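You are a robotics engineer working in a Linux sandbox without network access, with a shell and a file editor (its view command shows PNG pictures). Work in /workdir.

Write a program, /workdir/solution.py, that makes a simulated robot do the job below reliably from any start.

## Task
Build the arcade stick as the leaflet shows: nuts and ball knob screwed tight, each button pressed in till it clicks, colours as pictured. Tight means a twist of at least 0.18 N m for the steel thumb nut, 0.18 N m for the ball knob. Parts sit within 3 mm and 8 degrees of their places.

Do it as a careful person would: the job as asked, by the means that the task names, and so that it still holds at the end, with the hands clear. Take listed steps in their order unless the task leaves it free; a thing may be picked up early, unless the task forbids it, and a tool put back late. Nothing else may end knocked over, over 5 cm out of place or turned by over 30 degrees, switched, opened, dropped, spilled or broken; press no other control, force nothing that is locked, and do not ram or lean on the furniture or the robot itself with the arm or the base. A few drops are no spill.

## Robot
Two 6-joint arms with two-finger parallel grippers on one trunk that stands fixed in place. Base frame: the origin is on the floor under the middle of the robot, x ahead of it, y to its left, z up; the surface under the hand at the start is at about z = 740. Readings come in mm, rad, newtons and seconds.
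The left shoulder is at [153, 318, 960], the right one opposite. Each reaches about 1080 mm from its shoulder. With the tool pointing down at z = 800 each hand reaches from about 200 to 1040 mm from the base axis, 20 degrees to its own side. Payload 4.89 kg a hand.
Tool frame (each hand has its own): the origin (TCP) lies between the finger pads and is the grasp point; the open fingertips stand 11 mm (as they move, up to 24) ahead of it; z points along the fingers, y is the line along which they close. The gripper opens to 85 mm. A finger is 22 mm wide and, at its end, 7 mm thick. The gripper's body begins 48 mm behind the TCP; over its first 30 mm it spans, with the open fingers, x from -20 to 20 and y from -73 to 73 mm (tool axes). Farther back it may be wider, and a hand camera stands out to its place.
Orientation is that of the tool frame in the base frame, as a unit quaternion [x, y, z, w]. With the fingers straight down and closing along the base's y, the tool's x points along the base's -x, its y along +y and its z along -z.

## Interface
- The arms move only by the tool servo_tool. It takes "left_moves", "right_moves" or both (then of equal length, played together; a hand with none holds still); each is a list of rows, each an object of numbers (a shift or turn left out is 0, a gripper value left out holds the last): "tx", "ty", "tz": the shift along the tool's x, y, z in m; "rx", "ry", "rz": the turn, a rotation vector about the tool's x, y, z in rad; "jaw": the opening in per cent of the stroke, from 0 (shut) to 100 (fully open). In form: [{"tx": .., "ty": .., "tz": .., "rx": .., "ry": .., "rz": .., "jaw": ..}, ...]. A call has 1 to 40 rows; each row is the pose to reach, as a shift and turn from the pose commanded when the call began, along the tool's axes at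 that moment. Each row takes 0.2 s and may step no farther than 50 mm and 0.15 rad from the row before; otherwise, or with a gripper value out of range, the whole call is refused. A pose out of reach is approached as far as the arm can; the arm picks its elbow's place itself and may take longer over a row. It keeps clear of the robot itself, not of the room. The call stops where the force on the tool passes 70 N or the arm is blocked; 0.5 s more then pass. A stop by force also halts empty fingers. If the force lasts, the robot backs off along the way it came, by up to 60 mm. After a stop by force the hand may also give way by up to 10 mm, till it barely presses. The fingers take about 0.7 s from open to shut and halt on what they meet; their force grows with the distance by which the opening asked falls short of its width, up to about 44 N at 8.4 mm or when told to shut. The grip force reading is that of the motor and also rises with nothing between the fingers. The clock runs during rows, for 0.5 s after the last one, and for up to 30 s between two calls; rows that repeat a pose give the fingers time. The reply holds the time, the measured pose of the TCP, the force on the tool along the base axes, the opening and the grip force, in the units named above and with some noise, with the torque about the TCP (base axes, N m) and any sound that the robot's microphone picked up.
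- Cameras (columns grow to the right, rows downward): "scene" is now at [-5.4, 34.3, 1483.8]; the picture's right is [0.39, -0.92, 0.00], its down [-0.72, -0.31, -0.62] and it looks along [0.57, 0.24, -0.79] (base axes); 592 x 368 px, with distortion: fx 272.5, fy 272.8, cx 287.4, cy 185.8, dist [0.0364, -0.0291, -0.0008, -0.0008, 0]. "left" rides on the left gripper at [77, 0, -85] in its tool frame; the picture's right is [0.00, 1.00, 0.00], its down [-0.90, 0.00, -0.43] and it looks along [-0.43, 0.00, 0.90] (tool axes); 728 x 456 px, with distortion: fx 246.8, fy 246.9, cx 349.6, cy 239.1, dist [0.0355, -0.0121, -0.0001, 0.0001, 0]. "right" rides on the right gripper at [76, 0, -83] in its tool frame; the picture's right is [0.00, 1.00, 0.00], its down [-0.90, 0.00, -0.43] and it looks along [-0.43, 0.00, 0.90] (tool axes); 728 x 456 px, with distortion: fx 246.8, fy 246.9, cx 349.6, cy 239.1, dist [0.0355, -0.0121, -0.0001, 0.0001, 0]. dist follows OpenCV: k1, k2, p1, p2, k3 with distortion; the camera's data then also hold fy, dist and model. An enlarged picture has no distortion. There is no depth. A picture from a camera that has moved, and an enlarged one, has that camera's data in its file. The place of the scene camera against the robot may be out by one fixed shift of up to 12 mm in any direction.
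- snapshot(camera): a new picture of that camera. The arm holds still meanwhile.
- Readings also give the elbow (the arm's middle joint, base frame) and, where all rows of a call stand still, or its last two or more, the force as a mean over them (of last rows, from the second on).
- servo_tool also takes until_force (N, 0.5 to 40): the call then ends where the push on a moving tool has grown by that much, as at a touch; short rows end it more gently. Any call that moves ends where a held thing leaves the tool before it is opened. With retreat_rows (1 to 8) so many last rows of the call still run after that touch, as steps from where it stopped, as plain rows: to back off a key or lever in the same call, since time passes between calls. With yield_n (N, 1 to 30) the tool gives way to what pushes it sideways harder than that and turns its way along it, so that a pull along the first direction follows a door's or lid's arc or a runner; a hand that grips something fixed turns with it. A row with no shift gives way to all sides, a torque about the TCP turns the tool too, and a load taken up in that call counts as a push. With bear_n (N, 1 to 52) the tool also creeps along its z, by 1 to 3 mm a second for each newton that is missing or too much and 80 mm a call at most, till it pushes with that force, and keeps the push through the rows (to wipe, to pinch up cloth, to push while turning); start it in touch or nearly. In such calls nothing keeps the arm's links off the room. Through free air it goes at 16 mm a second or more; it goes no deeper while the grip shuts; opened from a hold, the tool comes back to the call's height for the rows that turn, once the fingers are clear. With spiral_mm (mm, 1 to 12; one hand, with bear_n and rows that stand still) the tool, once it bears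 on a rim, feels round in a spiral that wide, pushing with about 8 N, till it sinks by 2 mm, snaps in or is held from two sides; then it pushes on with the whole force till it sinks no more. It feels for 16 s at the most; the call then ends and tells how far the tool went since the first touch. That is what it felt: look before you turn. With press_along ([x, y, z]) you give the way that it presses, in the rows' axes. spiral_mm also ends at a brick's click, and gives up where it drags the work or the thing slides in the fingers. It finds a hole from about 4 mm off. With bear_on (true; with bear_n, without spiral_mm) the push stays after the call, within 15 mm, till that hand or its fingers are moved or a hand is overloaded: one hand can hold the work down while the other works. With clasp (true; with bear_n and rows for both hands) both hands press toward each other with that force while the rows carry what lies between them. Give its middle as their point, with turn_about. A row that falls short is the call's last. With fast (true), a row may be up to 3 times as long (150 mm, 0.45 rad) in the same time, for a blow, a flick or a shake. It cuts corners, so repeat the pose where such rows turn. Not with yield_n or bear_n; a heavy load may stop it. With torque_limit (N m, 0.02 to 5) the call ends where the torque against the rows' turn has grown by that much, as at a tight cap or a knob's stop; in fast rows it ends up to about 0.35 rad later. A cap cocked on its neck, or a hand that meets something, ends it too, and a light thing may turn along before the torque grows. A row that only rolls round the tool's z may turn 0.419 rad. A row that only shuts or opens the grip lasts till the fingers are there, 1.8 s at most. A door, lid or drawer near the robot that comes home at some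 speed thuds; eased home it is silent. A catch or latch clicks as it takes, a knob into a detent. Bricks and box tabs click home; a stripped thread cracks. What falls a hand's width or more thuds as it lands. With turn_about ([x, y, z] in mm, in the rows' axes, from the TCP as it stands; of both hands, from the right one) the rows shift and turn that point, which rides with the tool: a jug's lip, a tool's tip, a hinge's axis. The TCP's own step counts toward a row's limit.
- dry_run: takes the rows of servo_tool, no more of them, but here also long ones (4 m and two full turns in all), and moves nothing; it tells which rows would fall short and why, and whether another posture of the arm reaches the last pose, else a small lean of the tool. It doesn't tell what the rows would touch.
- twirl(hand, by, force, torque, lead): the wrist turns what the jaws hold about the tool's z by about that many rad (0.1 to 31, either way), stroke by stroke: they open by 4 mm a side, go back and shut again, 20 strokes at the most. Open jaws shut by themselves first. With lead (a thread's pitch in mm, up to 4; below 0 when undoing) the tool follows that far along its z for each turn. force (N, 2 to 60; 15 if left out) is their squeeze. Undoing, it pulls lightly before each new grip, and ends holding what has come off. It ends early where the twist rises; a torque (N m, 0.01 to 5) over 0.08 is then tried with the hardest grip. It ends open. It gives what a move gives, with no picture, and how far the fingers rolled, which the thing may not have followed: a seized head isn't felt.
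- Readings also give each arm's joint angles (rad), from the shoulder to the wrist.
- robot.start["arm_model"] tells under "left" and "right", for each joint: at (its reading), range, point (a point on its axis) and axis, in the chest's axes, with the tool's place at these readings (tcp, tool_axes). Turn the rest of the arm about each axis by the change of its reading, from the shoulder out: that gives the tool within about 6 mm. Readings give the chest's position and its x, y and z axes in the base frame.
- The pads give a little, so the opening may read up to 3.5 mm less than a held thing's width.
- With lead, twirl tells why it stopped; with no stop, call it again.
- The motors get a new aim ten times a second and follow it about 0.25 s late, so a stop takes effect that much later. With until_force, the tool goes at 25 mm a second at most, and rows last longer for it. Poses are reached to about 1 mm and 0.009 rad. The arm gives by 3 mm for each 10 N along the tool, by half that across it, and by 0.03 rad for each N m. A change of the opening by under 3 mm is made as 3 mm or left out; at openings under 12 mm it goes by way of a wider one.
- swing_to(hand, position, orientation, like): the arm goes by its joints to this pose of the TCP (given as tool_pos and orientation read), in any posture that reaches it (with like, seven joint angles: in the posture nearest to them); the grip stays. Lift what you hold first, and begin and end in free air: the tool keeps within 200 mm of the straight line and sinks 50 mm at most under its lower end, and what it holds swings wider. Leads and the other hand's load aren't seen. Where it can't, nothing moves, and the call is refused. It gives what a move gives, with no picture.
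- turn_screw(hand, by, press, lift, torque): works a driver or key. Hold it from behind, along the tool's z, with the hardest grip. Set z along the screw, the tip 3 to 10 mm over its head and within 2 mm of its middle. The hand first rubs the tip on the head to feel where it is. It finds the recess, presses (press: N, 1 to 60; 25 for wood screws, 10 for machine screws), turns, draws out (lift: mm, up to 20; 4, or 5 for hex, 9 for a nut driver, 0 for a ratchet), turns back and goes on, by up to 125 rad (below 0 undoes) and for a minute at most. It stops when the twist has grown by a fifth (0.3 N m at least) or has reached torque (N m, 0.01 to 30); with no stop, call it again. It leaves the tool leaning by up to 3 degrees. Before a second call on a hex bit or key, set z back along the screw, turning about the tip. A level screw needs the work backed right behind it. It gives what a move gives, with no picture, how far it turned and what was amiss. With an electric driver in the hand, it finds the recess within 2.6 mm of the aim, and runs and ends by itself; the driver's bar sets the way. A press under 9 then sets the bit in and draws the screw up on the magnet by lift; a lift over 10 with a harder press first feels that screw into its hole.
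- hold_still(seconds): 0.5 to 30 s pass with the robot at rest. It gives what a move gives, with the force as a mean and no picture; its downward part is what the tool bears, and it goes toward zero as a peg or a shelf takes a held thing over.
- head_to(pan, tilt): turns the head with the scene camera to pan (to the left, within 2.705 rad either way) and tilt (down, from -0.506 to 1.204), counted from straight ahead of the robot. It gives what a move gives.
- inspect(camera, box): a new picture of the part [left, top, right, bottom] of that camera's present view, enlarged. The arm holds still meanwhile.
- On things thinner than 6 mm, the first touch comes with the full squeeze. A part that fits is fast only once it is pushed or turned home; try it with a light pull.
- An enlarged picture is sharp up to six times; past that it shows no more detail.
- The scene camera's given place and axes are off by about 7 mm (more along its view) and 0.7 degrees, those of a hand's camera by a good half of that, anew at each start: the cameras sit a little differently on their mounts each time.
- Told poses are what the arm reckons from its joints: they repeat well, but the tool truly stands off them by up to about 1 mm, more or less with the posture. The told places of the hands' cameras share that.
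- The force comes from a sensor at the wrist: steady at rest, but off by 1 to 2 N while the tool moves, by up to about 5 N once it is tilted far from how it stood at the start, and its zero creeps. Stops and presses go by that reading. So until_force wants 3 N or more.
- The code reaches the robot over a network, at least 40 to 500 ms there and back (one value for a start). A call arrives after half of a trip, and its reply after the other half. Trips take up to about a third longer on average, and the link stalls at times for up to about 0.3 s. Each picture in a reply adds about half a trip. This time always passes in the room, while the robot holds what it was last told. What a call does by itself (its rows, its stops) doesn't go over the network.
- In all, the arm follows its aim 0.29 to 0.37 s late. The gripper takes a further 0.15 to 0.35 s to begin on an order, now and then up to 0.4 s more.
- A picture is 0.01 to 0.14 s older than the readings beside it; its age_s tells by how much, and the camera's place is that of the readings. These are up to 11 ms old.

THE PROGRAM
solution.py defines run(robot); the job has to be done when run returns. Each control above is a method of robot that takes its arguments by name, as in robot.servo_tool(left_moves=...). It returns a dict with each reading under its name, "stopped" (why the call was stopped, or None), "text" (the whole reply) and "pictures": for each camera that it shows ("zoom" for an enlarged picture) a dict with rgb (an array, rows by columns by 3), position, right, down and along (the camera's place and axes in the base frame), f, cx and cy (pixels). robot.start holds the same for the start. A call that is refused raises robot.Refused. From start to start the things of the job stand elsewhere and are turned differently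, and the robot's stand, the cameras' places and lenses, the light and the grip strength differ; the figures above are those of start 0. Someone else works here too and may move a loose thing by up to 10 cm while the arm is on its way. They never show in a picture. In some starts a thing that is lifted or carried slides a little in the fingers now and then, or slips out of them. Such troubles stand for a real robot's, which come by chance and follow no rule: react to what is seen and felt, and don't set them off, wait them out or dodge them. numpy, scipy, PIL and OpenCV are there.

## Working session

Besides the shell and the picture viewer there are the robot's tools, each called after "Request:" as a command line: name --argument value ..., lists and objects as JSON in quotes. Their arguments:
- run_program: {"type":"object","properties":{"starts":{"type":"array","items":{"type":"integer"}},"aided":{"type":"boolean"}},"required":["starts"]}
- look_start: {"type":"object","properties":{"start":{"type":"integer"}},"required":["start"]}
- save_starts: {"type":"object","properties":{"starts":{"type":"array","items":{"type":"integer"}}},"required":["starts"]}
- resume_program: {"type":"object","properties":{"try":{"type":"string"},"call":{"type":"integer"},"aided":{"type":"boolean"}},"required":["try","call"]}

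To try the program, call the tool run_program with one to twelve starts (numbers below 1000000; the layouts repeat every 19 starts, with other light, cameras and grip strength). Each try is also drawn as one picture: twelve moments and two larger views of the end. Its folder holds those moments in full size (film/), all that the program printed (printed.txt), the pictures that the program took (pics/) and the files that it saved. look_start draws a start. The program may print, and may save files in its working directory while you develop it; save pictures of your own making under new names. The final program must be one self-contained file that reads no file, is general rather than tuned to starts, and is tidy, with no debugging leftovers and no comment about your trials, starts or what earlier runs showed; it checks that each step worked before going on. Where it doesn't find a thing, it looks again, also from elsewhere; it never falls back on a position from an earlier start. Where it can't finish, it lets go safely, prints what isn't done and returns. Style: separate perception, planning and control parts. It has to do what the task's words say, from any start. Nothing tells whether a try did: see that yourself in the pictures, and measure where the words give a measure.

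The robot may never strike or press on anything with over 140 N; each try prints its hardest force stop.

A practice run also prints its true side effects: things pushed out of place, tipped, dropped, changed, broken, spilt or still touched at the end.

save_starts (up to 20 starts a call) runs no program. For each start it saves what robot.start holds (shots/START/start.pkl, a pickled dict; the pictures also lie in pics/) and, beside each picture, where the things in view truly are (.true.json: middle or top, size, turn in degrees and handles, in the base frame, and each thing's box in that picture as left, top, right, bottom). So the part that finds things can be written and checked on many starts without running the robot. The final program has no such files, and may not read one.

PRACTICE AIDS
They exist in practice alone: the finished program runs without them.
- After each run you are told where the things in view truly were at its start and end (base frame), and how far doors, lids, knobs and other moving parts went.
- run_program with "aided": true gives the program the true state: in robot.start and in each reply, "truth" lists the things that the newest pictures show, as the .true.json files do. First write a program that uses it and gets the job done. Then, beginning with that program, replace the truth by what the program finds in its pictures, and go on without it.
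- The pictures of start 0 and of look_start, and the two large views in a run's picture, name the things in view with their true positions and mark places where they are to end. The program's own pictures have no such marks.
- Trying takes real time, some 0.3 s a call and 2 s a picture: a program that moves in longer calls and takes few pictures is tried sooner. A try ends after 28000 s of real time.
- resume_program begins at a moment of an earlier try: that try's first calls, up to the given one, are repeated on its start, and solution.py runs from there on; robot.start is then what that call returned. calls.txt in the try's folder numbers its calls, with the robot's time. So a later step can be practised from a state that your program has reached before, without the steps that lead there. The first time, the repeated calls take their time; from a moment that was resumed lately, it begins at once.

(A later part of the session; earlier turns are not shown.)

```bash
cd /workdir; cat src/40_arm.py devsrc/record.py dev.py fake.py build.sh
```

```text
# ======================================================================================================================
# Control: moving one arm and taking pictures with its camera
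# ======================================================================================================================

STROKE, SQUEEZE, PITCH = 85.0, 5.0, 1.0


class Arm:
    """One arm, with its latest readings."""

    def __init__(self, robot, side):
        self.robot, self.side, self.clicks, self.bumps = robot, side, 0, 0
        self.note(robot.start)
        picture = robot.start["pictures"][side]
        self.mount, self.fix = inverse(self.tool) @ told_camera(picture), np.eye(4)
        self.focal, self.centre = float(picture["f"]), np.array([picture["cx"], picture["cy"]], float)
        self.picture_size = np.array(picture["rgb"].shape[1::-1])

    def call(self, control, **arguments):
        try:
            return getattr(self.robot, control)(**arguments)
        except self.robot.Refused as refusal:
            raise Trouble(f"the robot refused: {refusal}") from refusal

    def note(self, reply):
        position, orientation, opening = (reply[f"{self.side}_{name}"] for name in ("tool_pos", "orientation", "grip_width"))
        self.tool, self.opening = pose(position, Rotation.from_quat(orientation).as_matrix()), float(opening)
        self.clock, self.stopped = float(reply["clock"]), reply["stopped"] or ""
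        self.clicks += any(line.startswith("heard") and "snap" in line for line in reply["text"].splitlines())
        self.bumps += "passed its limit" in self.stopped or "was blocked" in self.stopped

    def servo(self, rows, **options):
        self.note(self.call("servo_tool", **{f"{self.side}_moves": rows}, **options))

    def row(self, goal):
        step = inverse(self.tool) @ goal
        return dict(zip(("tx", "ty", "tz", "rx", "ry", "rz"), map(float, [*step[:3, 3] / 1000, *rotvec_of(step)])))

    def follow(self, poses, opening=None):
        """Moves the tool through closely spaced poses in free air."""
        while poses:
            count = next((i for i, goal in enumerate(poses) if i == 40 or norm(rotvec_of(inverse(self.tool) @ goal)) > 2), len(poses))
            rows = [self.row(goal) for goal in poses[:count]]
            if opening is not None:
                rows[0]["jaw"] = 100 * opening / STROKE
            self.servo(rows)
            if self.stopped or not self.is_at(poses[count - 1], 12):
                raise Trouble(self.stopped or "the hand did not get where it was sent")
            poses = poses[count:] and leg(self.tool, poses[count]) + poses[count + 1:]

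    def is_at(self, goal, tolerance):
        step = inverse(self.tool) @ goal
        return norm(step[:3, 3]) < tolerance and norm(rotvec_of(step)) < 0.006 + tolerance / 200

    def move(self, goal, tolerance=3.0, opening=None):
        """A straight move through free air, repeated for what is left till the tool is there."""
        for _ in range(3):
            self.follow(leg(self.tool, goal), opening)
            if self.is_at(goal, tolerance):
                return
        if not self.is_at(goal, max(tolerance, 2.0)):
            raise Trouble("the hand did not get where it was sent")

    def feel(self, goal, force, step=4.0):
        """A short, slow and straight move that ends at a touch. Tells how far from the goal it ended."""
        distance = norm(goal[:3, 3] - self.tool[:3, 3])
        self.servo([self.row(stop) for stop in leg(self.tool, goal, step=max(step, distance / 39))], until_force=force)
        return float(norm(goal[:3, 3] - self.tool[:3, 3]))

    def set_opening(self, opening):
        self.servo([{"jaw": 100 * float(np.clip(opening, 0, STROKE)) / STROKE}])

    def bear(self, force, direction, **options):
        """Pushes with a steady force for a moment."""
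        self.servo([{"tz": 0.0}] * 10, bear_n=force, press_along=list(map(float, direction @ self.tool[:3, :3])), **options)

    def twirl(self, radians, torque):
        """Screws the part between the fingers down its thread. Tells how far it should have gone, and whether the twist reached that torque."""
        reply = self.call("twirl", hand=self.side, by=radians, torque=torque, lead=PITCH)
        self.note(reply)
        if "hold nothing" in self.stopped:
            raise Trouble("the fingers found nothing to turn")
        return PITCH * abs(float(reply["fingers rolled"])) / (2 * np.pi), "rose to the torque" in self.stopped

    def picture(self, centre, half_height):
        """An undistorted picture of that part of the camera's view."""
        half = np.minimum(max(half_height, self.picture_size[1] / 12) * self.picture_size / self.picture_size[1], self.picture_size / 2)
        centre = np.clip(centre, half, self.picture_size - half)
        box = [int(round(edge)) for edge in (*(centre - half), *(centre + half))]
        return View(self.call("inspect", camera=self.side, box=box)["pictures"]["zoom"], self.mount, self.fix, self.opening)

    def whole_view(self):
        return self.picture(self.picture_size / 2, self.picture_size[1] / 2)

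    def wide_view(self):
        """All that the camera sees above the fingers."""
        half_height = (self.centre[1] + 20) / 2
        return self.picture(np.array([self.centre[0], half_height]), half_height)

    def close_view(self, point, radius):
        local = apply(inverse(self.tool @ self.mount @ self.fix), point)
        return self.picture(self.centre + self.focal * local[:2] / local[2], self.focal * radius / local[2])




# ---------------- development recorder ----------------
import pickle, time, traceback, functools
np.set_printoptions(precision=1, suppress=True, linewidth=170)
REC = dict(views=[], calls=[], tag='', truth=None, clock=0, log=[], hand=None)
class Spy:
    def __init__(s, robot): s._r = robot; s.start = robot.start; s.Refused = robot.Refused; REC['truth'] = robot.start.get('truth')
    def __getattr__(s, name):
        def call(**kw):
            r = getattr(s._r, name)(**kw)
            if r.get('truth') is not None: REC['truth'] = r['truth']
            REC['clock'] = r.get('clock', REC['clock'])
            REC['calls'].append((name, kw, {k: v for k, v in r.items() if k not in ('pictures', 'truth')}))
            for line in r['text'].splitlines():
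                if line.startswith('heard') or 'left the' in line: log('   ', line[:150])
            return r
        return call
def plain(t): return None if t is None else (t.kind.name, t.frame, t.score, t.trust)
def snapshot():
    h = REC['hand']
    if h is None: return None
    room = h.room
    return dict(board=room.board, case=room.case, leaflet=room.leaflet, doubt=room.leaflet_doubt, loose=[plain(t) for t in room.loose], load=plain(h.load),
                fitted=[LEAFLET.index(p) for p in room.fitted])
_picture = Arm.picture
def picture(self, *a):
    v = _picture(self, *a); v.index = len(REC['views'])
    REC['views'].append(dict(tag=REC['tag'], told=v.told, tool=self.tool, mount=self.mount, fix=self.fix, f=v.f, centre=v.centre, opening=v.opening,
        truth=REC['truth'], clock=REC['clock'], call=len(REC['calls']), caller=[f.name for f in traceback.extract_stack()[:-1] if f.name != 'traced'][-6:], room=snapshot()))
    return v
Arm.picture = picture
def dump():
    pickle.dump({k: v for k, v in REC.items() if k != 'hand'}, open('rec.pkl', 'wb')); open('log.txt', 'w').write('\n'.join(REC['log']))
def log(*a):
    REC['log'].append('[%d s c%d p%d] ' % (REC['clock'], len(REC['calls']), len(REC['views'])) + ' '.join(map(str, a)))
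_print = print
def print(*a):
    log('PRINT', *a); _print(REC['log'][-1][:200])
def show(x):
    if isinstance(x, Thing): return f'<{x.kind.name} {x.middle} t{x.tilt / DEG:.0f} s{x.score:.2f} tr{x.trust:.2f}>'
    if isinstance(x, Place): return f'<place {x.kind.name} {x.x:.2f} {x.y:.2f}>'
    if isinstance(x, Grip): return f'<grip w{x.hold.width} o{x.opening:.0f} lean{angle(x.tool[:3, 2], -UP) / DEG:.0f} c{x.cost:.1f} put{x.put_tilt}>'
    if isinstance(x, Kind): return x.name
    if isinstance(x, np.ndarray): return str(x[:3, 3]) if x.shape == (4, 4) else str(x)
    if isinstance(x, (tuple, list)): return '(' + ' '.join(show(y) for y in x) + ')'
    if isinstance(x, float): return f'{x:.2f}'
    return str(x) if isinstance(x, (int, str, bool, np.bool_, type(None))) else '.'
def trace(owner, name, extra=lambda *a: ''):
    f = globals()[name] if owner is None else getattr(owner, name)
    def traced(*a, **k):
        t = time.process_time()
        try: r = f(*a, **k)
        except Exception as e: log(name, show(a[owner is not None:]), 'RAISED', repr(e)[:200]); raise
        log(name, show(a[owner is not None:]), k or '', '->', show(r), extra(*a), 'cpu %.1f' % (time.process_time() - t) if time.process_time() - t > 1 else ''); return r
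    globals().__setitem__(name, traced) if owner is None else setattr(owner, name, traced)
def armstate(arm, *a): return f'at {arm.tool[:3, 3]} F{arm.force} w{arm.opening} q{arm.twist:.2f} {(arm.stopped or "")[:90]} ' + ' '.join(l for l in REC['calls'][-1][2]['text'].splitlines() if l.split(':')[0] in ('fingers rolled', 'strokes') or 'touch' in l)
for _n in ('feel', 'bear', 'twirl', 'set_opening'): trace(Arm, _n, armstate)
for _n in ('examine', 'locate', 'second_look', 'measure', 'find_case_again'): trace(Scout, _n)
trace(Scout, 'survey', lambda s, *a: ' '.join(f'{k.name[:5]}{sum(t.kind is k for t in s.room.loose)}' for k in KINDS + (UNKNOWN,)))
trace(Scout, 'track_case', lambda s, v: f'{np.round(s.room.case[:3, 3], 2).tolist()} yaw {yaw_of(s.room.case) / DEG:.2f} tilt {angle(s.room.case[:3, 2], UP) / DEG:.2f} sup {support_of(CASE, s.room.case, [s.masked(v)]):.2f}')
trace(Planner, 'pick'); trace(Hand, 'put_down'); trace(None, 'fit_in_fingers')
for _n in ('set_in', 'recover', 'touch'): trace(Builder, _n)
_init = Hand.__init__
def init(self, *a): _init(self, *a); REC['hand'] = self
Hand.__init__ = init
_add = Builder.add
def add(self, place): REC['tag'] = '%d %s' % (LEAFLET.index(place), place.kind.name); log('=====', REC['tag']); _add(self, place); dump()
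Builder.add = add
_run = run
def run(robot):
    try: _run(Spy(robot))
    except Exception as e: log(traceback.format_exc()); print('FAILED', repr(e))
    finally: print('end', len(REC['hand'].room.fitted) if REC['hand'] else None); dump()
import glob,pickle,sys,time
import numpy as np
np.set_printoptions(precision=2,suppress=True,linewidth=170)
for _f in sorted(glob.glob('/workdir/src/*.py')): exec(compile(open(_f).read(),_f,'exec'))
def overlay(view,items,crop=None):
    im=(255*(view.rgb/255.)**0.7).astype('u1').copy()
    for shape,frame in items:
        P,_=visible_outline(shape,frame,view)
        for q in view.project(P): cv2.circle(im,tuple(int(round(x*4)) for x in q),5,(255,0,255),-1,cv2.LINE_AA,2)
    return im
def sheet(ims,out='/workdir/tmp/a.png',cols=3,w=500):
    h=int(w*456/728); cells=[]
    for im in ims:
        s=min(w/im.shape[1],h/im.shape[0]); r=cv2.resize(im,(int(im.shape[1]*s),int(im.shape[0]*s)),interpolation=cv2.INTER_AREA)
        c=np.zeros((h,w,3),'u1'); c[:r.shape[0],:r.shape[1]]=r if r.ndim==3 else r[...,None]; cells.append(c)
    while len(cells)%cols: cells.append(cells[0]*0)
    cv2.imwrite(out,np.vstack([np.hstack(cells[i:i+cols]) for i in range(0,len(cells),cols)])[...,::-1])
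def label(im,text,at=(4,20),s=0.6):
    cv2.putText(im,text,(int(at[0]),int(at[1])),0,s,(0,0,0),3); cv2.putText(im,text,(int(at[0]),int(at[1])),0,s,(255,255,0),1); return im
def undistorted(p):
    K=np.array([[p['f'],0,p['cx']],[0,p['fy'],p['cy']],[0,0,1]]); q=dict(p); q['rgb']=cv2.undistort(p['rgb'],K,np.array(p['dist'])); return q
KN={'lever unit':LEVER,'shaft sleeve':SLEEVE,'dust washer':WASHER,'steel thumb nut':NUT,'ball knob':BALL,'small white button':WHITE,'blue arcade button':BLUE,'red arcade button':RED,'yellow arcade button':YELLOW,'green arcade button':GREEN}
KN.update({k.name:k for k in KINDS})
KN['something']=UNKNOWN; KN['washer stand']=STAND
def unplain(t): return t and Thing(KN[t[0]],t[1],t[2],0,t[3] if len(t)>3 else 0)
class Run:
    def __init__(s,name):
        s.name=name; s.rec=pickle.load(open(f'/workdir/runs/{name}/rec.pkl','rb')); s.meta=s.rec['views']
        s.files=sorted(glob.glob(f'/workdir/runs/{name}/pics/*_zoom.png'),key=lambda f:int(f.split('/')[-1].split('_')[0]))[-len(s.meta):]
    def view(s,i,final=False):
        m=s.meta[i]; c=s.meta[-1] if final else m; T=m['told']
        v=View(dict(position=T[:3,3],right=T[:3,0],down=T[:3,1],along=T[:3,2],f=m['f'],cx=m['centre'][0],cy=m['centre'][1],rgb=cv2.imread(s.files[i])[...,::-1].copy()),c['mount'],c['fix'],m['opening'])
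        v.meta=m; return v
    def room(s,i):
        r=s.meta[i]['room']; room=Room(r['board'],r['case']); room.loose=[unplain(t) for t in r['loose']]; room.fitted=[LEAFLET[k] for k in r['fitted']]
        if 'leaflet' in r: room.leaflet,room.leaflet_doubt=r['leaflet'],r['doubt']
        return room
    def load(s,i): return unplain(s.meta[i]['room']['load'])
    def called(s,name): return [i for i,m in enumerate(s.meta) if name in m['caller']]
    def tagged(s,t): return [i for i,m in enumerate(s.meta) if m['tag'].startswith(t)]
R10=[f'010_start{s}' for s in (0,2,5,7,8,10,11,12,13,15,16,17)]

def room10(r):
    """refined room for run 010 recordings"""
    import os
    f=f'/workdir/tmp/room_{r.name}.pkl'
    if not os.path.exists(f):
        case=r.meta[-1]['room']['case']; V=[r.view(i,True) for i in range(7)]
        for w in V: w.screens=[(case,CASE.box-[[0,0,15],[0,0,1]])]
        b=refine_board(V,r.meta[-1]['room']['board']); l=find_leaflet([V[0],r.view(7,True)],Room(b,case).leaflet); print(r.name,Room(b,case).on_board(l[:3,3]),yaw_of(l)/DEG)
        pickle.dump((b,case,l),open(f,'wb'))
    b,case,l=pickle.load(open(f,'rb')); room=Room(b,case); room.leaflet=l; room.leaflet_doubt=np.array([2.,2.]); return room
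"""kinematic stand-in for the robot, to catch plain errors before a real try"""
import pickle,numpy as np
from scipy.spatial.transform import Rotation as Rot
class Fake:
    class Refused(Exception): pass
    def __init__(s,start):
        s.start=pickle.load(open(f'/workdir/shots/{start}/start.pkl','rb')); s.r={k:v for k,v in s.start.items() if k!='pictures'}; s.t=0; s.n=0
        from tools_truth import things
        s.start['truth']=s.r['truth']=things(start)
        p=s.start['pictures']['left']; R=Rot.from_quat(s.r['left_orientation']).as_matrix()
        s.cp=R.T@(p['position']-s.r['left_tool_pos']); s.cR=R.T@np.stack([p['right'],p['down'],p['along']],1)
    def servo_tool(s,**kw):
        for side in('left','right'):
            rows=kw.get(side+'_moves')
            if not rows: continue
            assert 1<=len(rows)<=40
            a=np.array([[r.get(k,0) for k in('tx','ty','tz','rx','ry','rz')] for r in rows]); d=np.diff(np.vstack([np.zeros(6),a]),axis=0)
            assert np.linalg.norm(d[:,:3],axis=1).max()<=0.05,d
            if abs(a[:,:5]).max()>0: assert np.linalg.norm(d[:,3:],axis=1).max()<=0.15,np.linalg.norm(d[:,3:],axis=1)
            R=Rot.from_quat(s.r[side+'_orientation']); s.r[side+'_tool_pos']=list(s.r[side+'_tool_pos']+R.apply(a[-1,:3]*1000)); s.r[side+'_orientation']=list((R*Rot.from_rotvec(a[-1,3:])).as_quat())
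            for r in rows:
                if 'jaw' in r: s.r[side+'_grip_width']=r['jaw']*.85
            s.t+=0.2*len(rows)+1
        s.r['clock']=s.t; s.n+=1
        return dict(s.r)
    def inspect(s,camera,box):
        R=Rot.from_quat(s.r['left_orientation']).as_matrix(); p=s.start['pictures']['left']; k=728/(box[2]-box[0]); A=R@s.cR
        assert 0<=box[0]<box[2]<=728 and 0<=box[1]<box[3]<=456,box
        return dict(stopped=None,text='',pictures=dict(zoom=dict(rgb=np.zeros((455,728,3),'u1'),position=s.r['left_tool_pos']+R@s.cp,right=A[:,0],down=A[:,1],along=A[:,2],f=p['f']*k,cx=(p['cx']-box[0])*k,cy=(p['cy']-box[1])*k)))
#!/bin/bash
# ./build.sh [dev files...]  -> solution.py
cd /workdir; cat src/*.py > solution.py; for f in "$@"; do cat devsrc/$f.py >> solution.py; done; python3 -m py_compile solution.py && wc -l solution.py
```

```bash
cd /workdir; cat src/50_job.py
```

```text
# ======================================================================================================================
# Control: getting about, taking parts and putting them down
# ======================================================================================================================

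class Hand:
    """The working arm in the room, and the part that it holds."""

    OPEN = 60.0

    def __init__(self, arm, planner):
        self.arm, self.planner, self.room = arm, planner, planner.room
        self.load = self.hold = None

    def carried(self):
        return Thing(self.load.kind, self.arm.tool @ self.load.frame)

    def has_lost_load(self):
        return self.load is not None and self.arm.opening < self.hold.width - SQUEEZE + 1.3

    def check_load(self):
        if self.has_lost_load():
            raise Trouble("it has left the fingers")

    def travel(self, goal, opening=None, tolerance=3.0):
        """Goes to a pose in free air, around what is in the way."""
        try:
            self.arm.follow(self.planner.route(self.arm.tool, goal, max(opening or 0, self.arm.opening), self.load), opening)
            if not self.arm.is_at(goal, tolerance):
                self.arm.move(goal, tolerance)
        except Trouble:
            self.check_load()
            self.planner.misses.append(goal)
            raise
        self.check_load()

    def take(self, thing, grip):
        """Goes down from the approach pose, grips the part and lifts it over the other parts."""
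        arm, room = self.arm, self.room
        self.travel(along(grip.tool, -APPROACH), grip.opening, 1.0)
        try:
            if arm.feel(grip.tool, 5) > 3:
                raise Trouble("the fingers met something on their way to it")
            arm.set_opening(grip.hold.width - SQUEEZE)
            if abs(arm.opening - grip.hold.width) > SQUEEZE / 2:
                raise Trouble("the fingers did not close on it as they should")
            load = gripped(thing, arm.tool, grip.hold)
            if room.on_panel(thing.middle) and arm.feel(shifted(arm.tool, 24 * room.case[:3, 2]), 15) > 3:
                raise Trouble("it does not come off the panel")
        except Trouble:
            self.planner.misses.append(grip.tool)
            arm.set_opening(grip.opening)
            raise
        self.load, self.hold = load, grip.hold
        room.loose.remove(thing)
        arm.move(shifted(arm.tool, UP * max(BOARD_Z + CASE.height + 2 - self.carried().hull[:, 2].min(), 25)), 5)
        self.check_load()

    def release(self, spare):
        """Opens the fingers, and gives the part as it was let go."""
        thing, self.load = self.carried(), None
        self.arm.set_opening(self.hold.width + spare)
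        return thing

    def back_off(self, distance=APPROACH):
        self.arm.move(along(self.arm.tool, -distance), 5)

    def put_down(self, tilt):
        """Lays the held part on a free spot of the table: at that tilt if it can, or else as it is held."""
        for tilt, least in ((tilt, Room.GROUND_GIVE), (tilt, -2), (self.carried().tilt / DEG, -4)):
            tool = self.planner.put_down(self.arm.tool, self.load, self.hold, tilt, least=least)
            if tool is not None:
                break
        else:
            raise Trouble("there is no room to put it down")
        self.travel(shifted(tool, 45 * UP))
        if self.arm.feel(shifted(tool, 5 * UP), 4) < 2:
            self.arm.feel(shifted(tool, -4 * UP), 3, step=1.0)
        self.check_load()
        self.room.loose.append(self.release(14))
        self.back_off()

    def free_up(self, tilt=0):
        """Gets the hand clear and empty, whatever it was doing. If it has lost its part, tells where."""
        lost_at = None
        for _ in range(4):
            if self.has_lost_load():
                lost_at = self.release(RELEASE).middle
            with suppress(Trouble):
                if self.planner.clearance([self.arm.tool], self.arm.opening, self.load, margin=-1)[0] < 15:
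                    way_out = -self.arm.tool[:3, 2] if self.load is None else UP
                    self.arm.feel(shifted(self.arm.tool, APPROACH * way_out), 20)
                if self.load is not None:
                    self.put_down(tilt)
                return lost_at
        raise Lost("the hand cannot be freed")


# ======================================================================================================================
# The job: finding out how things stand
# ======================================================================================================================

class Scout:
    """Takes the hand's camera about and keeps the knowledge of the room up to date."""

    NEAR_BOARD, WHOLE_MAT = ((-200, -500), (200, 480)), ((-380, -570), (350, 560))
    MOST_SECONDS, MOST_BUMPS = 3300, 3

    def __init__(self, hand):
        self.hand, self.arm, self.planner, self.room = hand, hand.arm, hand.planner, hand.room
        self.failures = []

    def screened(self, view):
        view.screens = [self.room.screen()]
        return view

    def look(self, target, distance, sight=UP, yaw=None):
        if self.arm.clock > self.MOST_SECONDS or self.arm.bumps >= self.MOST_BUMPS:
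            raise Lost("too much has gone wrong to go on")
        self.hand.travel(self.planner.viewpoint(self.arm.tool, target, distance, sight, yaw), None if self.hand.load else Hand.OPEN, 10)
        return self.screened(self.arm.wide_view())

    def get_acquainted(self, first_view):
        """Measures the camera's place on the hand, the case, the board and the leaflet, and maps the parts."""
        arm, room, views, mounts = self.arm, self.room, [], []
        for yaw, tilt, distance in ((-110, 25, 220), (-60, 0, 280), (-20, 35, 200), (30, 0, 190), (70, 30, 240), (130, 10, 220)):
            with suppress(Trouble):
                views.append(self.look(room.case[:3, 3], distance, heading(yaw * DEG + np.pi, tilt * DEG), yaw * DEG))
                views[-1].screens = []
                mounts.append(inverse(arm.tool) @ views[-1].told)
        arm.fix, room.case = calibrate(views, room.case)
        arm.mount = pose(np.mean(mounts, 0)[:3, 3], Rotation.from_matrix(np.array(mounts)[:, :3, :3]).mean().as_matrix())
        for view in [first_view] + views:
            self.screened(view).camera = view.told @ arm.fix
        room.board = refine_board([first_view] + views, room.board)
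        room.leaflet = room.board @ pose(Room.LEAFLET_FOOT)
        leaflet = find_leaflet([first_view, self.look(apply(room.board, [200, 0, 120]), 330, heading(np.pi, 0.9), 0)], room.leaflet)
        if leaflet is not None:
            room.leaflet, room.leaflet_doubt = leaflet, np.array([2.0, 2.0])
        self.survey(*self.NEAR_BOARD)

    def survey(self, low, high, sight=UP):
        """Maps the parts on a stretch of the table, given from the middle of the board."""
        room = self.room
        x, y = np.meshgrid(np.arange(low[0], high[0] + 1, 20), np.arange(low[1], high[1] + 1, 20))
        cells = apply(room.board, np.stack([x.ravel(), y.ravel(), 0 * x.ravel()], 1))
        cells[:, 2] = room.ground(cells) + 12
        cells = cells[(CASE.distance(apply(inverse(room.case), cells)) > 12) & (room.leaflet_distance(cells) > 8)]
        while len(cells):
            patch = cells[(abs(cells - cells[0]) < (210, 290, 50)).all(1)]
            target = patch[np.argmin(norm(patch - patch.mean(0)))]
            done = norm(cells - target) < 50
            with suppress(Trouble):
                view = self.look(target, 310, sight, yaw=0)
                room.loose = Finder(view, room).revised(room.loose)
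                done |= (unit(view.eye - cells)[:, 2] > 0.7) & view.shows(cells, 40)
            cells = cells[~done]

    def survey_around(self, point):
        middle = self.room.on_board(point)[:2]
        self.survey(np.maximum(middle - 160, self.WHOLE_MAT[0]), np.minimum(middle + 160, self.WHOLE_MAT[1]))

    def survey_panel(self, kind, sight=UP):
        """Maps the parts of this kind that lie on the panel."""
        for x in (-70, 70):
            with suppress(Trouble):
                view = self.look_at_panel((x, 0, 0), sight)
                self.room.loose = PanelFinder(view, self.room, kind).revised(self.room.loose)

    def finder(self, view, thing):
        return PanelFinder(view, self.room, thing.kind) if self.room.on_panel(thing.middle) else Finder(view, self.room)

    def examine(self, rough, sight):
        """Has a close look at a thing and what lies around it. Gives the picture's finder and the new sightings."""
        if rough.kind is BALL and rough.tilt > 30 * DEG:
            sight = unit(0.9 * sight - rough.frame[:3, 2])
        finder = self.finder(self.look(rough.middle, 270 if rough.kind is LEVER else 220, sight), rough)
        known, rough.trust = self.room.loose, 0.0
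        self.room.loose = finder.revised(known, near=rough.middle, within=120)
        return finder, [thing for thing in self.room.loose if thing not in known]

    def find_hole(self, ball, first_view):
        """Looks at a ball from all round, since a hole that faces sideways does not show from above."""
        for yaw in (60, 180, 300):
            if ball.tilt < DEG:
                with suppress(Trouble):
                    view = self.look(ball.middle, 190, heading(yaw * DEG, 50 * DEG))
                    frame = fit(BALL.shape, ball.frame, [first_view, view], (4, 2, 1), (3, 3, 3), (1e-3, 1e-3, 1e-3))
                    if support_of(BALL.shape, frame, [view], 0.7) > 0.4:
                        ball.frame = with_hole(frame, [view])

    def is_doubtful(self, thing):
        needed = sum(place.kind is thing.kind for place in LEAFLET) - sum(place.kind is thing.kind for place in self.room.fitted)
        return thing.kind is not STAND and (thing.trust < 0.5 or sum(other.kind is thing.kind for other in self.room.loose) > needed)

    def failures_at(self, thing):
        return sum(norm(thing.middle - point) < 30 for point in self.failures)

    def awkwardness(self, thing, kind):
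        return (10 * (thing.kind is not kind) + 2 * self.failures_at(thing) - 5 * self.room.on_panel(thing.middle)
                + (thing.tilt > 10 * DEG) - thing.trust + norm(thing.middle - self.arm.tool[:3, 3]) / 1000)

    def locate(self, kind):
        """Finds a part of this kind, looking ever wider and from other sides. Gives it with the finder of its close picture."""
        def slant(turns):
            return heading(np.pi + 2.1 * turns, 22 * DEG * (turns > 0))

        for round_, area in enumerate((None, None, self.NEAR_BOARD, self.WHOLE_MAT, self.WHOLE_MAT)):
            examined = []
            if area is not None:
                self.survey_panel(kind, slant(round_))
                self.survey(*area, slant((round_ != 3) * round_))
            for _ in range(6):
                candidates = [thing for thing in self.room.loose if (thing.kind is kind or self.is_doubtful(thing))
                              and all(norm(thing.middle - point) > 15 for point in examined)]
                if not candidates:
                    break
                rough = min(candidates, key=lambda thing: self.awkwardness(thing, kind))
                examined.append(rough.middle)
                with suppress(Trouble):
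                    finder, sightings = self.examine(rough, slant(round_ + self.failures_at(rough)))
                    for thing in sightings:
                        if thing.kind is kind and norm(thing.middle - rough.middle) < 30:
                            if kind is BALL:
                                self.find_hole(thing, finder.view)
                            return thing, finder
        raise Lost(f"no {kind.name} was found")

    def second_look(self, thing, finder):
        """Checks a part from where the hand is now, and puts the result in the map.

        A part that has been found on the same spot time and again needs no more proof than that something shows there.
        """
        room = self.room
        second = self.finder(self.screened(self.arm.close_view(thing.middle, 85 if thing.kind is LEVER else 60)), thing)
        seen = confirm(thing, [finder, second])
        if seen is None and (self.failures_at(thing) < 3 or second.shows_nothing_at(thing)):
            raise Trouble("it is not as it was seen")
        seen = seen or thing
        seen.frame = shifted(seen.frame, UP * np.clip(-room.ground_distance(seen.hull).min(), 0, 2))
        room.loose[room.loose.index(thing)] = seen
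        if seen.kind is not thing.kind:
            raise Trouble(f"what looked like it is a {seen.kind.name}")
        return seen

    def masked(self, view, but=None):
        """The picture without what the held part and the fitted parts cover."""
        view, load = copy.copy(view), self.hand.load
        solids = [(place.kind.shape, self.room.case @ place.frame) for place in self.room.fitted if place.kind is not but]
        for shape, frame in solids + ([(load.kind.shape, view.tool @ load.frame)] if load else []):
            view.blind = view.blind | view.covered_by(shape, frame, 1.5)
        return view

    def track_case(self, view):
        """Brings the case's pose up to date, and tells whether the picture shows it where it was."""
        views = [self.masked(view)]
        views[0].screens = []
        case = fit(CASE, self.room.case, views, (4, 2.5, 1.5, 1, 0.7), (2, 2, 1), (0.005, 0.005, 0.01), self.room.case[:3, :3])
        if support_of(CASE, case, views) < 0.45:
            return False
        self.room.case = case
        return True

    def find_case_again(self):
        for distance, yaw in ((400, 0), (420, 90), (420, -90)):
            with suppress(Trouble):
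                self.look(self.room.case[:3, 3], distance, yaw=yaw * DEG)
                view = self.arm.whole_view()
                self.room.case = next(case for case in (find_case(view), self.room.case) if case is not None)
                if self.track_case(view):
                    return
        raise Lost("the case is not to be found")

    def look_at_panel(self, point, sight=UP):
        """A picture of the panel around a point given in its frame."""
        for _ in range(2):
            view = self.look(apply(self.room.case, point), 220, sight)
            if self.track_case(view):
                return self.screened(view)
            self.find_case_again()
        raise Trouble("the panel was not seen")

    def lever_spot(self, view):
        """Where a picture shows the fitted lever on the panel, or None."""
        case, views = self.room.case, [self.masked(view, LEVER)]
        frame = fit(LEVER.shape, case @ LEAFLET[0].frame, views, (2, 1.2, 0.7, 0.5), (0.6, 0.6, 0.1), (0.002, 0.002, 0.02), case[:3, :3])
        return (inverse(case) @ frame)[:2, 3] if support_of(LEVER.shape, frame, views) > 0.3 else None

    def sees_in_place(self, place):
        """Whether a part sits in its place, fast or not, as seen from where the hand is or else from two other sides."""
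        views = [self.screened(self.arm.wide_view())]
        for yaw in (None, 120, 240):
            with suppress(Trouble):
                if yaw is not None:
                    views = [self.look_at_panel(place.frame[:3, 3], heading(yaw * DEG, 25 * DEG))]
                if sits(place, self.room.case, views[0]):
                    return True
        return False


# ======================================================================================================================
# The job: building the stick
# ======================================================================================================================

class Builder:
    """Fits the parts one by one."""

    HOVER, TORQUE, TRIES = 35.0, 0.3, 10

    def __init__(self, scout):
        self.scout, self.hand, self.arm, self.planner, self.room = scout, scout.hand, scout.arm, scout.planner, scout.room

    def add(self, place):
        """Fetches a part, sets it in its place and makes it fast. When a step goes wrong, it takes stock and goes on from there."""
        clicks, aimed = self.arm.clicks, None
        for _ in range(self.TRIES):
            try:
                if aimed is None:
                    self.fetch(place)
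                    aimed = self.set_in(place)
                else:
                    self.hand.travel(along(self.planner.around(self.arm.tool, aimed), -APPROACH))
                if place.kind in BUTTONS:
                    self.press_home(aimed, clicks)
                elif place.kind in THREADED:
                    self.screw_tight(aimed)
                elif not self.scout.sees_in_place(aimed):
                    raise Trouble("it is not in its place")
                self.room.fitted.append(place)
                return
            except Trouble as trouble:
                print(f"{place.kind.name}: {trouble}")
                aimed = self.take_stock(place, aimed)
        raise Lost(f"the {place.kind.name} could not be fitted")

    def take_stock(self, place, aimed):
        """Frees the hand and looks for a part that it has let go of. Gives the place if the part sits there, or else None."""
        room, scout = self.room, self.scout
        lost_at = self.hand.free_up(50 * (place.kind is BALL))
        if lost_at is None and aimed is None:
            return None
        lost_at = apply(room.case, place.frame[:3, 3]) if lost_at is None else lost_at
        if CASE.distance(apply(inverse(room.case), lost_at)) < 120:
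            if scout.sees_in_place(aimed or place):
                return aimed or place
            scout.survey_panel(place.kind)
        scout.survey_around(lost_at)
        return None

    def fetch(self, place):
        """Ends with a part in the fingers that can go in that place. One that lies badly is set upright first."""
        for _ in range(5):
            thing, finder = self.scout.locate(place.kind)
            self.scout.failures.append(thing.middle)
            grip = self.planner.pick(self.arm.tool, thing, place)
            self.hand.travel(along(grip.tool, -APPROACH), grip.opening)
            thing = self.scout.second_look(thing, finder)
            grip = self.planner.pick(self.arm.tool, thing, place)
            self.hand.take(thing, grip)
            self.scout.failures.pop()
            if thing.kind is WASHER and abs(thing.frame[2, 3] - BOARD_Z - STAND_TOP) < 5:
                self.room.loose.append(Thing(STAND, shifted(thing.frame, -STAND_TOP * UP), trust=1.0))
            if grip.put_tilt is None:
                return
            self.hand.put_down(grip.put_tilt)
        raise Trouble("it does not stay upright")

    def foot(self, tool):
        """Where the held part's foot is, in the panel's frame, with the tool in that pose."""
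        return (inverse(self.room.case) @ tool @ self.hand.load.frame)[:3, 3]

    def seat(self, place, height=None, keep_yaw=True):
        """The tool pose that has the held part over its place: with its foot at that height, or else as deep as it can go."""
        tool = self.planner.seat(self.arm.tool, self.hand.load, self.hand.hold, place, keep_yaw)
        if tool is None:
            raise Trouble("it cannot be set in as it is held")
        return tool if height is None else shifted(tool, self.room.case[:3, 2] * (height - self.foot(tool)[2]))

    def aim(self, place):
        """Hovers over the place and measures both it and the held part from there. Gives the place as it truly is."""
        hand, scout = self.hand, self.scout
        for _ in range(3):
            hand.travel(self.seat(place, place.entry + self.HOVER, False))
            hand.load = fit_in_fingers(hand.load, self.arm.close_view(hand.carried().middle, 1.3 * place.kind.shape.radius + 15))
            view = self.arm.wide_view()
            if scout.track_case(view):
                spot = scout.lever_spot(view) if place.kind in (SLEEVE, WASHER, BALL) else None
                return place if spot is None else replace(place, x=spot[0], y=spot[1])
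            scout.find_case_again()
        raise Trouble("its place was not seen")

    def set_in(self, place):
        """Lowers the held part into its place and lets go. Gives the place as it truly is."""
        arm, hand = self.arm, self.hand
        lowest = place.z + (2 if place.kind in THREADED else -4)
        for _ in range(2):
            aimed = self.aim(place)
            goal, normal = self.seat(aimed), self.room.case[:3, 2]
            arm.move(shifted(goal, normal * (place.entry + 4 - self.foot(goal)[2])), 0.3)
            arm.feel(goal, 10, step=1.5)
            hand.check_load()
            if self.foot(arm.tool)[2] > place.caught:
                arm.bear(10, -normal, spiral_mm=4)
                hand.check_load()
            x, y, height = self.foot(arm.tool)
            if lowest < height < place.caught and np.hypot(x - aimed.x, y - aimed.y) < 5.5:
                hand.release(RELEASE)
                hand.back_off(35)
                return aimed
            arm.feel(shifted(arm.tool, normal * (place.entry + 20 - height)), 20)
            hand.check_load()
        raise Trouble("it did not go into its place")

    def in_line(self, place, height):
        """The tool pose on the axis of a place, turned as the tool is now, with the TCP at that height over the panel."""
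        rotation = turn(swing(self.arm.tool[:3, 2], -self.room.case[:3, 2])) @ self.arm.tool[:3, :3]
        return pose(apply(self.room.case, (place.x, place.y, height)), rotation)

    def touch(self, place, expected):
        """Feels with the shut fingertips for the top of a part that stands about so far over its seat. Tells how far it truly does."""
        arm, top = self.arm, place.z + place.kind.shape.height + fingertip(0)
        arm.move(self.in_line(place, top + expected + 14))
        arm.set_opening(0)
        if arm.feel(self.in_line(place, top + expected + 4), 4, step=3) < 1.5:
            arm.feel(self.in_line(place, top - 4), 4, step=1)
        height = apply(inverse(self.room.case), arm.tool[:3, 3])[2] - top
        if height < -2.5:
            raise Trouble("it is not in its place")
        return height

    def press_home(self, place, clicks):
        """Presses a button in till one more click than so many has been heard."""
        self.touch(place, 2)
        for force in (25, 35, 44, 52):
            if self.arm.clicks == clicks:
                self.arm.bear(force, -self.room.case[:3, 2])
        self.hand.back_off(35)
        if self.arm.clicks == clicks:
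            raise Trouble("it did not click")

    def screw_tight(self, place):
        """Turns a nut or the ball down its thread till it sits on its seat and takes the torque."""
        arm, hold = self.arm, place.kind.holds[0]
        left = self.touch(place, 7)
        for _ in range(6):
            if arm.opening < hold.width:
                self.hand.back_off(8)
                arm.set_opening(hold.width + 12)
            arm.move(self.in_line(place, place.z + left + hold.height - hold.depth + 1 + fingertip(hold.width)), 0.4)
            gone, tight = arm.twirl(31, self.TORQUE)
            left = self.touch(place, 1) if tight else max(left - gone, 0.5)
            if tight and left < 2.5:
                self.hand.back_off(35)
                return
        raise Trouble("it does not get tight")


def get_ready(robot):
    """Takes the right arm out of the way and lets the left one get to know the room. Gives its scout."""
    shoulders = {side: np.array(robot.start["arm_model"][side]["point"][0]) + robot.start["chest position"] for side in ("left", "right")}
    idle, arm = Arm(robot, "right"), Arm(robot, "left")
    idle.move(pose(shoulders["right"] + [340, -90, 150], idle.tool[:3, :3]), 10)
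    kinematics = Kinematics(robot.start["arm_model"]["left"], np.array(robot.start["chest position"]))
    for x, y in ((390, 80), (300, 80), (480, 80), (390, 200), (390, -40)):
        try:
            arm.move(shifted(arm.tool, UP * max(shoulders["left"][2] + 100 - arm.tool[2, 3], 0)), 10)
            arm.move(pose(shoulders["left"] + [x, y, 260], tool_axes(0)), 10, STROKE)
            view = arm.whole_view()
            case = find_case(view)
            board = None if case is None else find_board(view, case)
            if board is not None:
                scout = Scout(Hand(arm, Planner(kinematics, Room(board, case))))
                scout.get_acquainted(view)
                return scout
        except Trouble as trouble:
            print(f"getting ready: {trouble}")
    raise Lost("the case and the board were not found")


def leave(hand):
    """Ends with the hand empty and well clear of the work."""
    with suppress(Trouble, Lost):
        hand.free_up()
        hand.travel(shifted(hand.arm.tool, UP * max(hand.room.case[2, 3] + 170 - hand.arm.tool[2, 3], 0)), Hand.OPEN, 10)


def run(robot):
    scout, todo = None, list(LEAFLET)
    try:
        scout = get_ready(robot)
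        builder = Builder(scout)
        while todo:
            builder.add(todo[0])
            todo.pop(0)
    except (Trouble, Lost) as reason:
        print(f"Stopped, since {reason}.")
    if scout is not None:
        leave(scout.hand)
    print("Not fitted: " + ", ".join(place.kind.name for place in todo) if todo else "The arcade stick is built.")
```

```bash
cd /workdir; cat tmp/ed.py; cat tmp/s2.py; cat tmp/g1.py | head -60; cat tmp/p2.py | head -60; ls runs | tail -30
```

```text
def sub(path, old, new):
    s=open(path).read(); assert s.count(old)==1,(path,old,s.count(old)); open(path,'w').write(s.replace(old,new))
def between(path, start, end, new):
    s=open(path).read(); assert s.count(start)==1,(path,start,s.count(start)); i=s.index(start); j=s.index(end,i+1) if end else len(s); open(path,'w').write(s[:i]+new+s[j:])
exec(open('/workdir/dev.py').read())
import collections
pos=collections.defaultdict(list); neg=collections.defaultdict(list)
for name in sys.argv[1:]:
    r=Run(name)
    for i in [i for i in r.called('aim') if r.meta[i]['caller'][-1]=='wide_view']:
        room=r.room(min(i+1,len(r.meta)-1)); n=len(r.room(i).fitted); v=r.view(i); v.screens=[room.screen()]; load=r.load(i)
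        v.blind=v.covered_by(load.kind.shape,v.tool@load.frame,1.5)
        for k in (n-1,n,n+1):
            if 0<=k<17:
                pl=LEAFLET[k]; P=whole_outline(pl.kind.shape,room.case@pl.frame,v)[0]; P=P[apply(inverse(room.case),P)[:,2]>-1]
                if v.shows(P).mean()>0.7: (pos if k<n else neg)[pl.kind.name].append(sits(pl,room.case,v))
for k in KINDS: print(k.name,'in',np.sort(pos[k.name]),'\n    out',np.sort(neg[k.name])[::-1][:12])
import os,sys; os.environ['OPENBLAS_NUM_THREADS']='1'; sys.path.insert(0,'/workdir')
from dev import *
from multiprocessing import Pool
cv2.setNumThreads(1)
def job(n):
    r=Run(n); room=room10(r); f=f'tmp/map_{n}.pkl'; out=[]
    if not os.path.exists(f) or 'redo' in sys.argv:
        for i in r.tagged('survey')+r.tagged('look'):
            if r.meta[i]['f']>600: continue
            v=r.view(i); v.screens=[room.screen()]; room.loose=Finder(v,room).revised(room.loose)
            if i==r.tagged('survey')[-1]: out.append('  survey: '+' '.join(f'{k.name[:5]}{sum(t.kind is k for t in room.loose)}' for k in KINDS+(UNKNOWN,)))
        pickle.dump([(t.kind.name,t.frame,t.score,t.trust) for t in room.loose],open(f,'wb'))
    KN['something']=UNKNOWN
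    room.loose=[Thing(KN[k],fr,s,0,tr) for k,fr,s,tr in pickle.load(open(f,'rb'))]
    out.append('  final:  '+' '.join(f'{k.name[:5]}{sum(t.kind is k for t in room.loose)}' for k in KINDS+(UNKNOWN,)))
    st=pickle.load(open(f'shots/{n[9:]}/start.pkl','rb')); P=Planner(Kinematics(st['arm_model']['left'],np.array(st['chest position'])),room)
    tool=pose([550,400,950],tool_axes(0))
    for place in LEAFLET:
        C=sorted([t for t in room.loose if t.kind is place.kind],key=lambda t:-t.trust)
        if not C: out.append(f'  no {place.kind.name}'); continue
        t=C[0]; t0=time.time()
        try:
            g=P.pick(tool,t,place); s=''
            if g.put_tilt is None: seat=P.seat(g.tool,held(t,g.tool),g.hold,place); rise=(inverse(room.case)@seat@held(t,g.tool).frame)[2,3]-place.z; s=f'rise {rise:.1f}'
            else: seat=P.put_down(g.tool,held(t,g.tool),g.hold,g.put_tilt,t); s=f'put {g.put_tilt} lean {angle(seat[:3,2],-UP)/DEG:.0f} at {seat[:2,3].round()}'
            if g.put_tilt is not None or g.cost>1.2 or 'all' in sys.argv: out.append(f'  {t.kind.name} {t.middle.round()} tilt {t.tilt/DEG:.0f}: w{g.hold.width:.0f} open+{g.opening-g.hold.width:.0f} cost {g.cost:.1f} lean {angle(g.tool[:3,2],-UP)/DEG:.0f} {s} {time.time()-t0:.1f}s')
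        except Trouble as e: out.append(f'  FAIL {t.kind.name} {t.middle.round()} tilt {t.tilt/DEG:.0f} {e}')
        room.loose.remove(t); room.fitted.append(place)
    return n+'\n'+'\n'.join(out)
with Pool(2) as p: print('\n'.join(p.map(job,['010_start'+a for a in sys.argv[1:] if a.isdigit()] or R10,1)))
import os,sys; os.environ['OPENBLAS_NUM_THREADS']='1'; sys.path.insert(0,'/workdir')
from dev import *
cv2.setNumThreads(1)
from multiprocessing import Pool
from collections import Counter
TAG=sys.argv[1]
def job(n):
    r=Run(n); room=room10(r) if n.startswith('010') else None; out=[]; C=Counter()
    for i in r.tagged(TAG):
        m=r.meta[i]
        if m['f']>600: continue
        v=r.view(i); v.screens=[(room.case,CASE.box-[[0,0,15],[0,0,1]])]
        truth=[t for t in m['truth'] if t['name'] in KN]; near=None
        if TAG=='look':
            near=np.array(eval(m['tag'][m['tag'].index('['):]))
        t0=time.time(); T=Finder(v,room).parts(near,25); C['time']+=time.time()-t0; C['views']+=1
        def bad(why,c):
            im=overlay(v,[(t.kind.shape,t.frame) for t in T]); p=v.project(np.array(c,float)); k=int((85 if 'lever' in why else 42)/v.pixel_size(np.array(c,float)))
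            cr=lambda im:cv2.resize(cv2.getRectSubPix(im,(2*k,2*k),tuple(map(float,p))),(190,190),interpolation=cv2.INTER_CUBIC)
            out.append(label(label(np.hstack([cr(overlay(v,[])),cr(im)]),f'{n[9:]}/{i}',s=0.5),why,(4,182),0.45))
        for t in truth:
            c=np.array(t['centre'],float); k=KN[t['name']]
            if near is not None and norm(c-near)>15: continue
            ring=c+circle(k.shape.radius+2,[0,0,0],12)[0]
            if not v.shows(np.vstack([ring+UP*12,ring-UP*5]),8).all() or unit(v.eye-c)[2]<0.6: continue
            C['n']+=1; hit=[x for x in T if norm(x.middle-c)<(18 if x.kind is not LEVER else 30)]
            if not hit: C['miss']+=1; bad(f"miss {t['name'][:12]} {t['tilt']}",c); continue
            x=hit[0]; d=x.middle-c
            if x.kind is UNKNOWN: C['unk']+=1; bad(f"unk {t['name'][:12]} {t['tilt']}",c)
            elif x.kind is not k: C['kind']+=1; bad(f"{t['name'][:10]} as {x.kind.name[:8]} {x.score:.2f} {x.tilt/DEG:.0f}",c)
            elif (abs(x.tilt/DEG-t['tilt'])>12) or (k is not LEVER and norm(d)>5): C['pose']+=1; bad(f"{t['name'][:10]} tilt {x.tilt/DEG:.0f}/{t['tilt']} d{norm(d):.0f} s{x.score:.2f}",c)
            else: C['ok']+=1
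        for x in T:
            if not any(norm(x.middle-t['centre'])<(25 if x.kind is not UNKNOWN else 35) for t in truth) and v.shows(x.middle[None],30)[0] and not (x.kind is WHITE and x.score>0.54 and len(m['truth'])==16):
                C['false'+('u' if x.kind is UNKNOWN else '')]+=1
                if x.kind is not UNKNOWN: bad(f'false {x.kind.name[:8]} {x.score:.2f} {x.tilt/DEG:.0f}',x.middle)
    return out,C
with Pool(2) as p: R=p.map(job,['010_start'+a for a in sys.argv[2:]] or R10,1)
print({k:round(x) for k,x in sum((c for _,c in R),Counter()).items()})
ims=[im for o,_ in R for im in o]; pickle.dump(ims,open('tmp/bad.pkl','wb'))
ims=ims[:40]
while len(ims)%5: ims.append(ims[0]*0)
cv2.imwrite('tmp/a.png',np.vstack([np.hstack(ims[i:i+5]) for i in range(0,len(ims),5)])[...,::-1])
007_start2
008_start2
009_start2
010_start0
010_start10
010_start11
010_start12
010_start13
010_start15
010_start16
010_start17
010_start2
010_start5
010_start7
010_start8
011_start1
011_start2
011_start4
012_start0
012_start1
012_start10
012_start11
012_start12
012_start2
012_start3
012_start5
012_start6
012_start7
012_start8
012_start9
```

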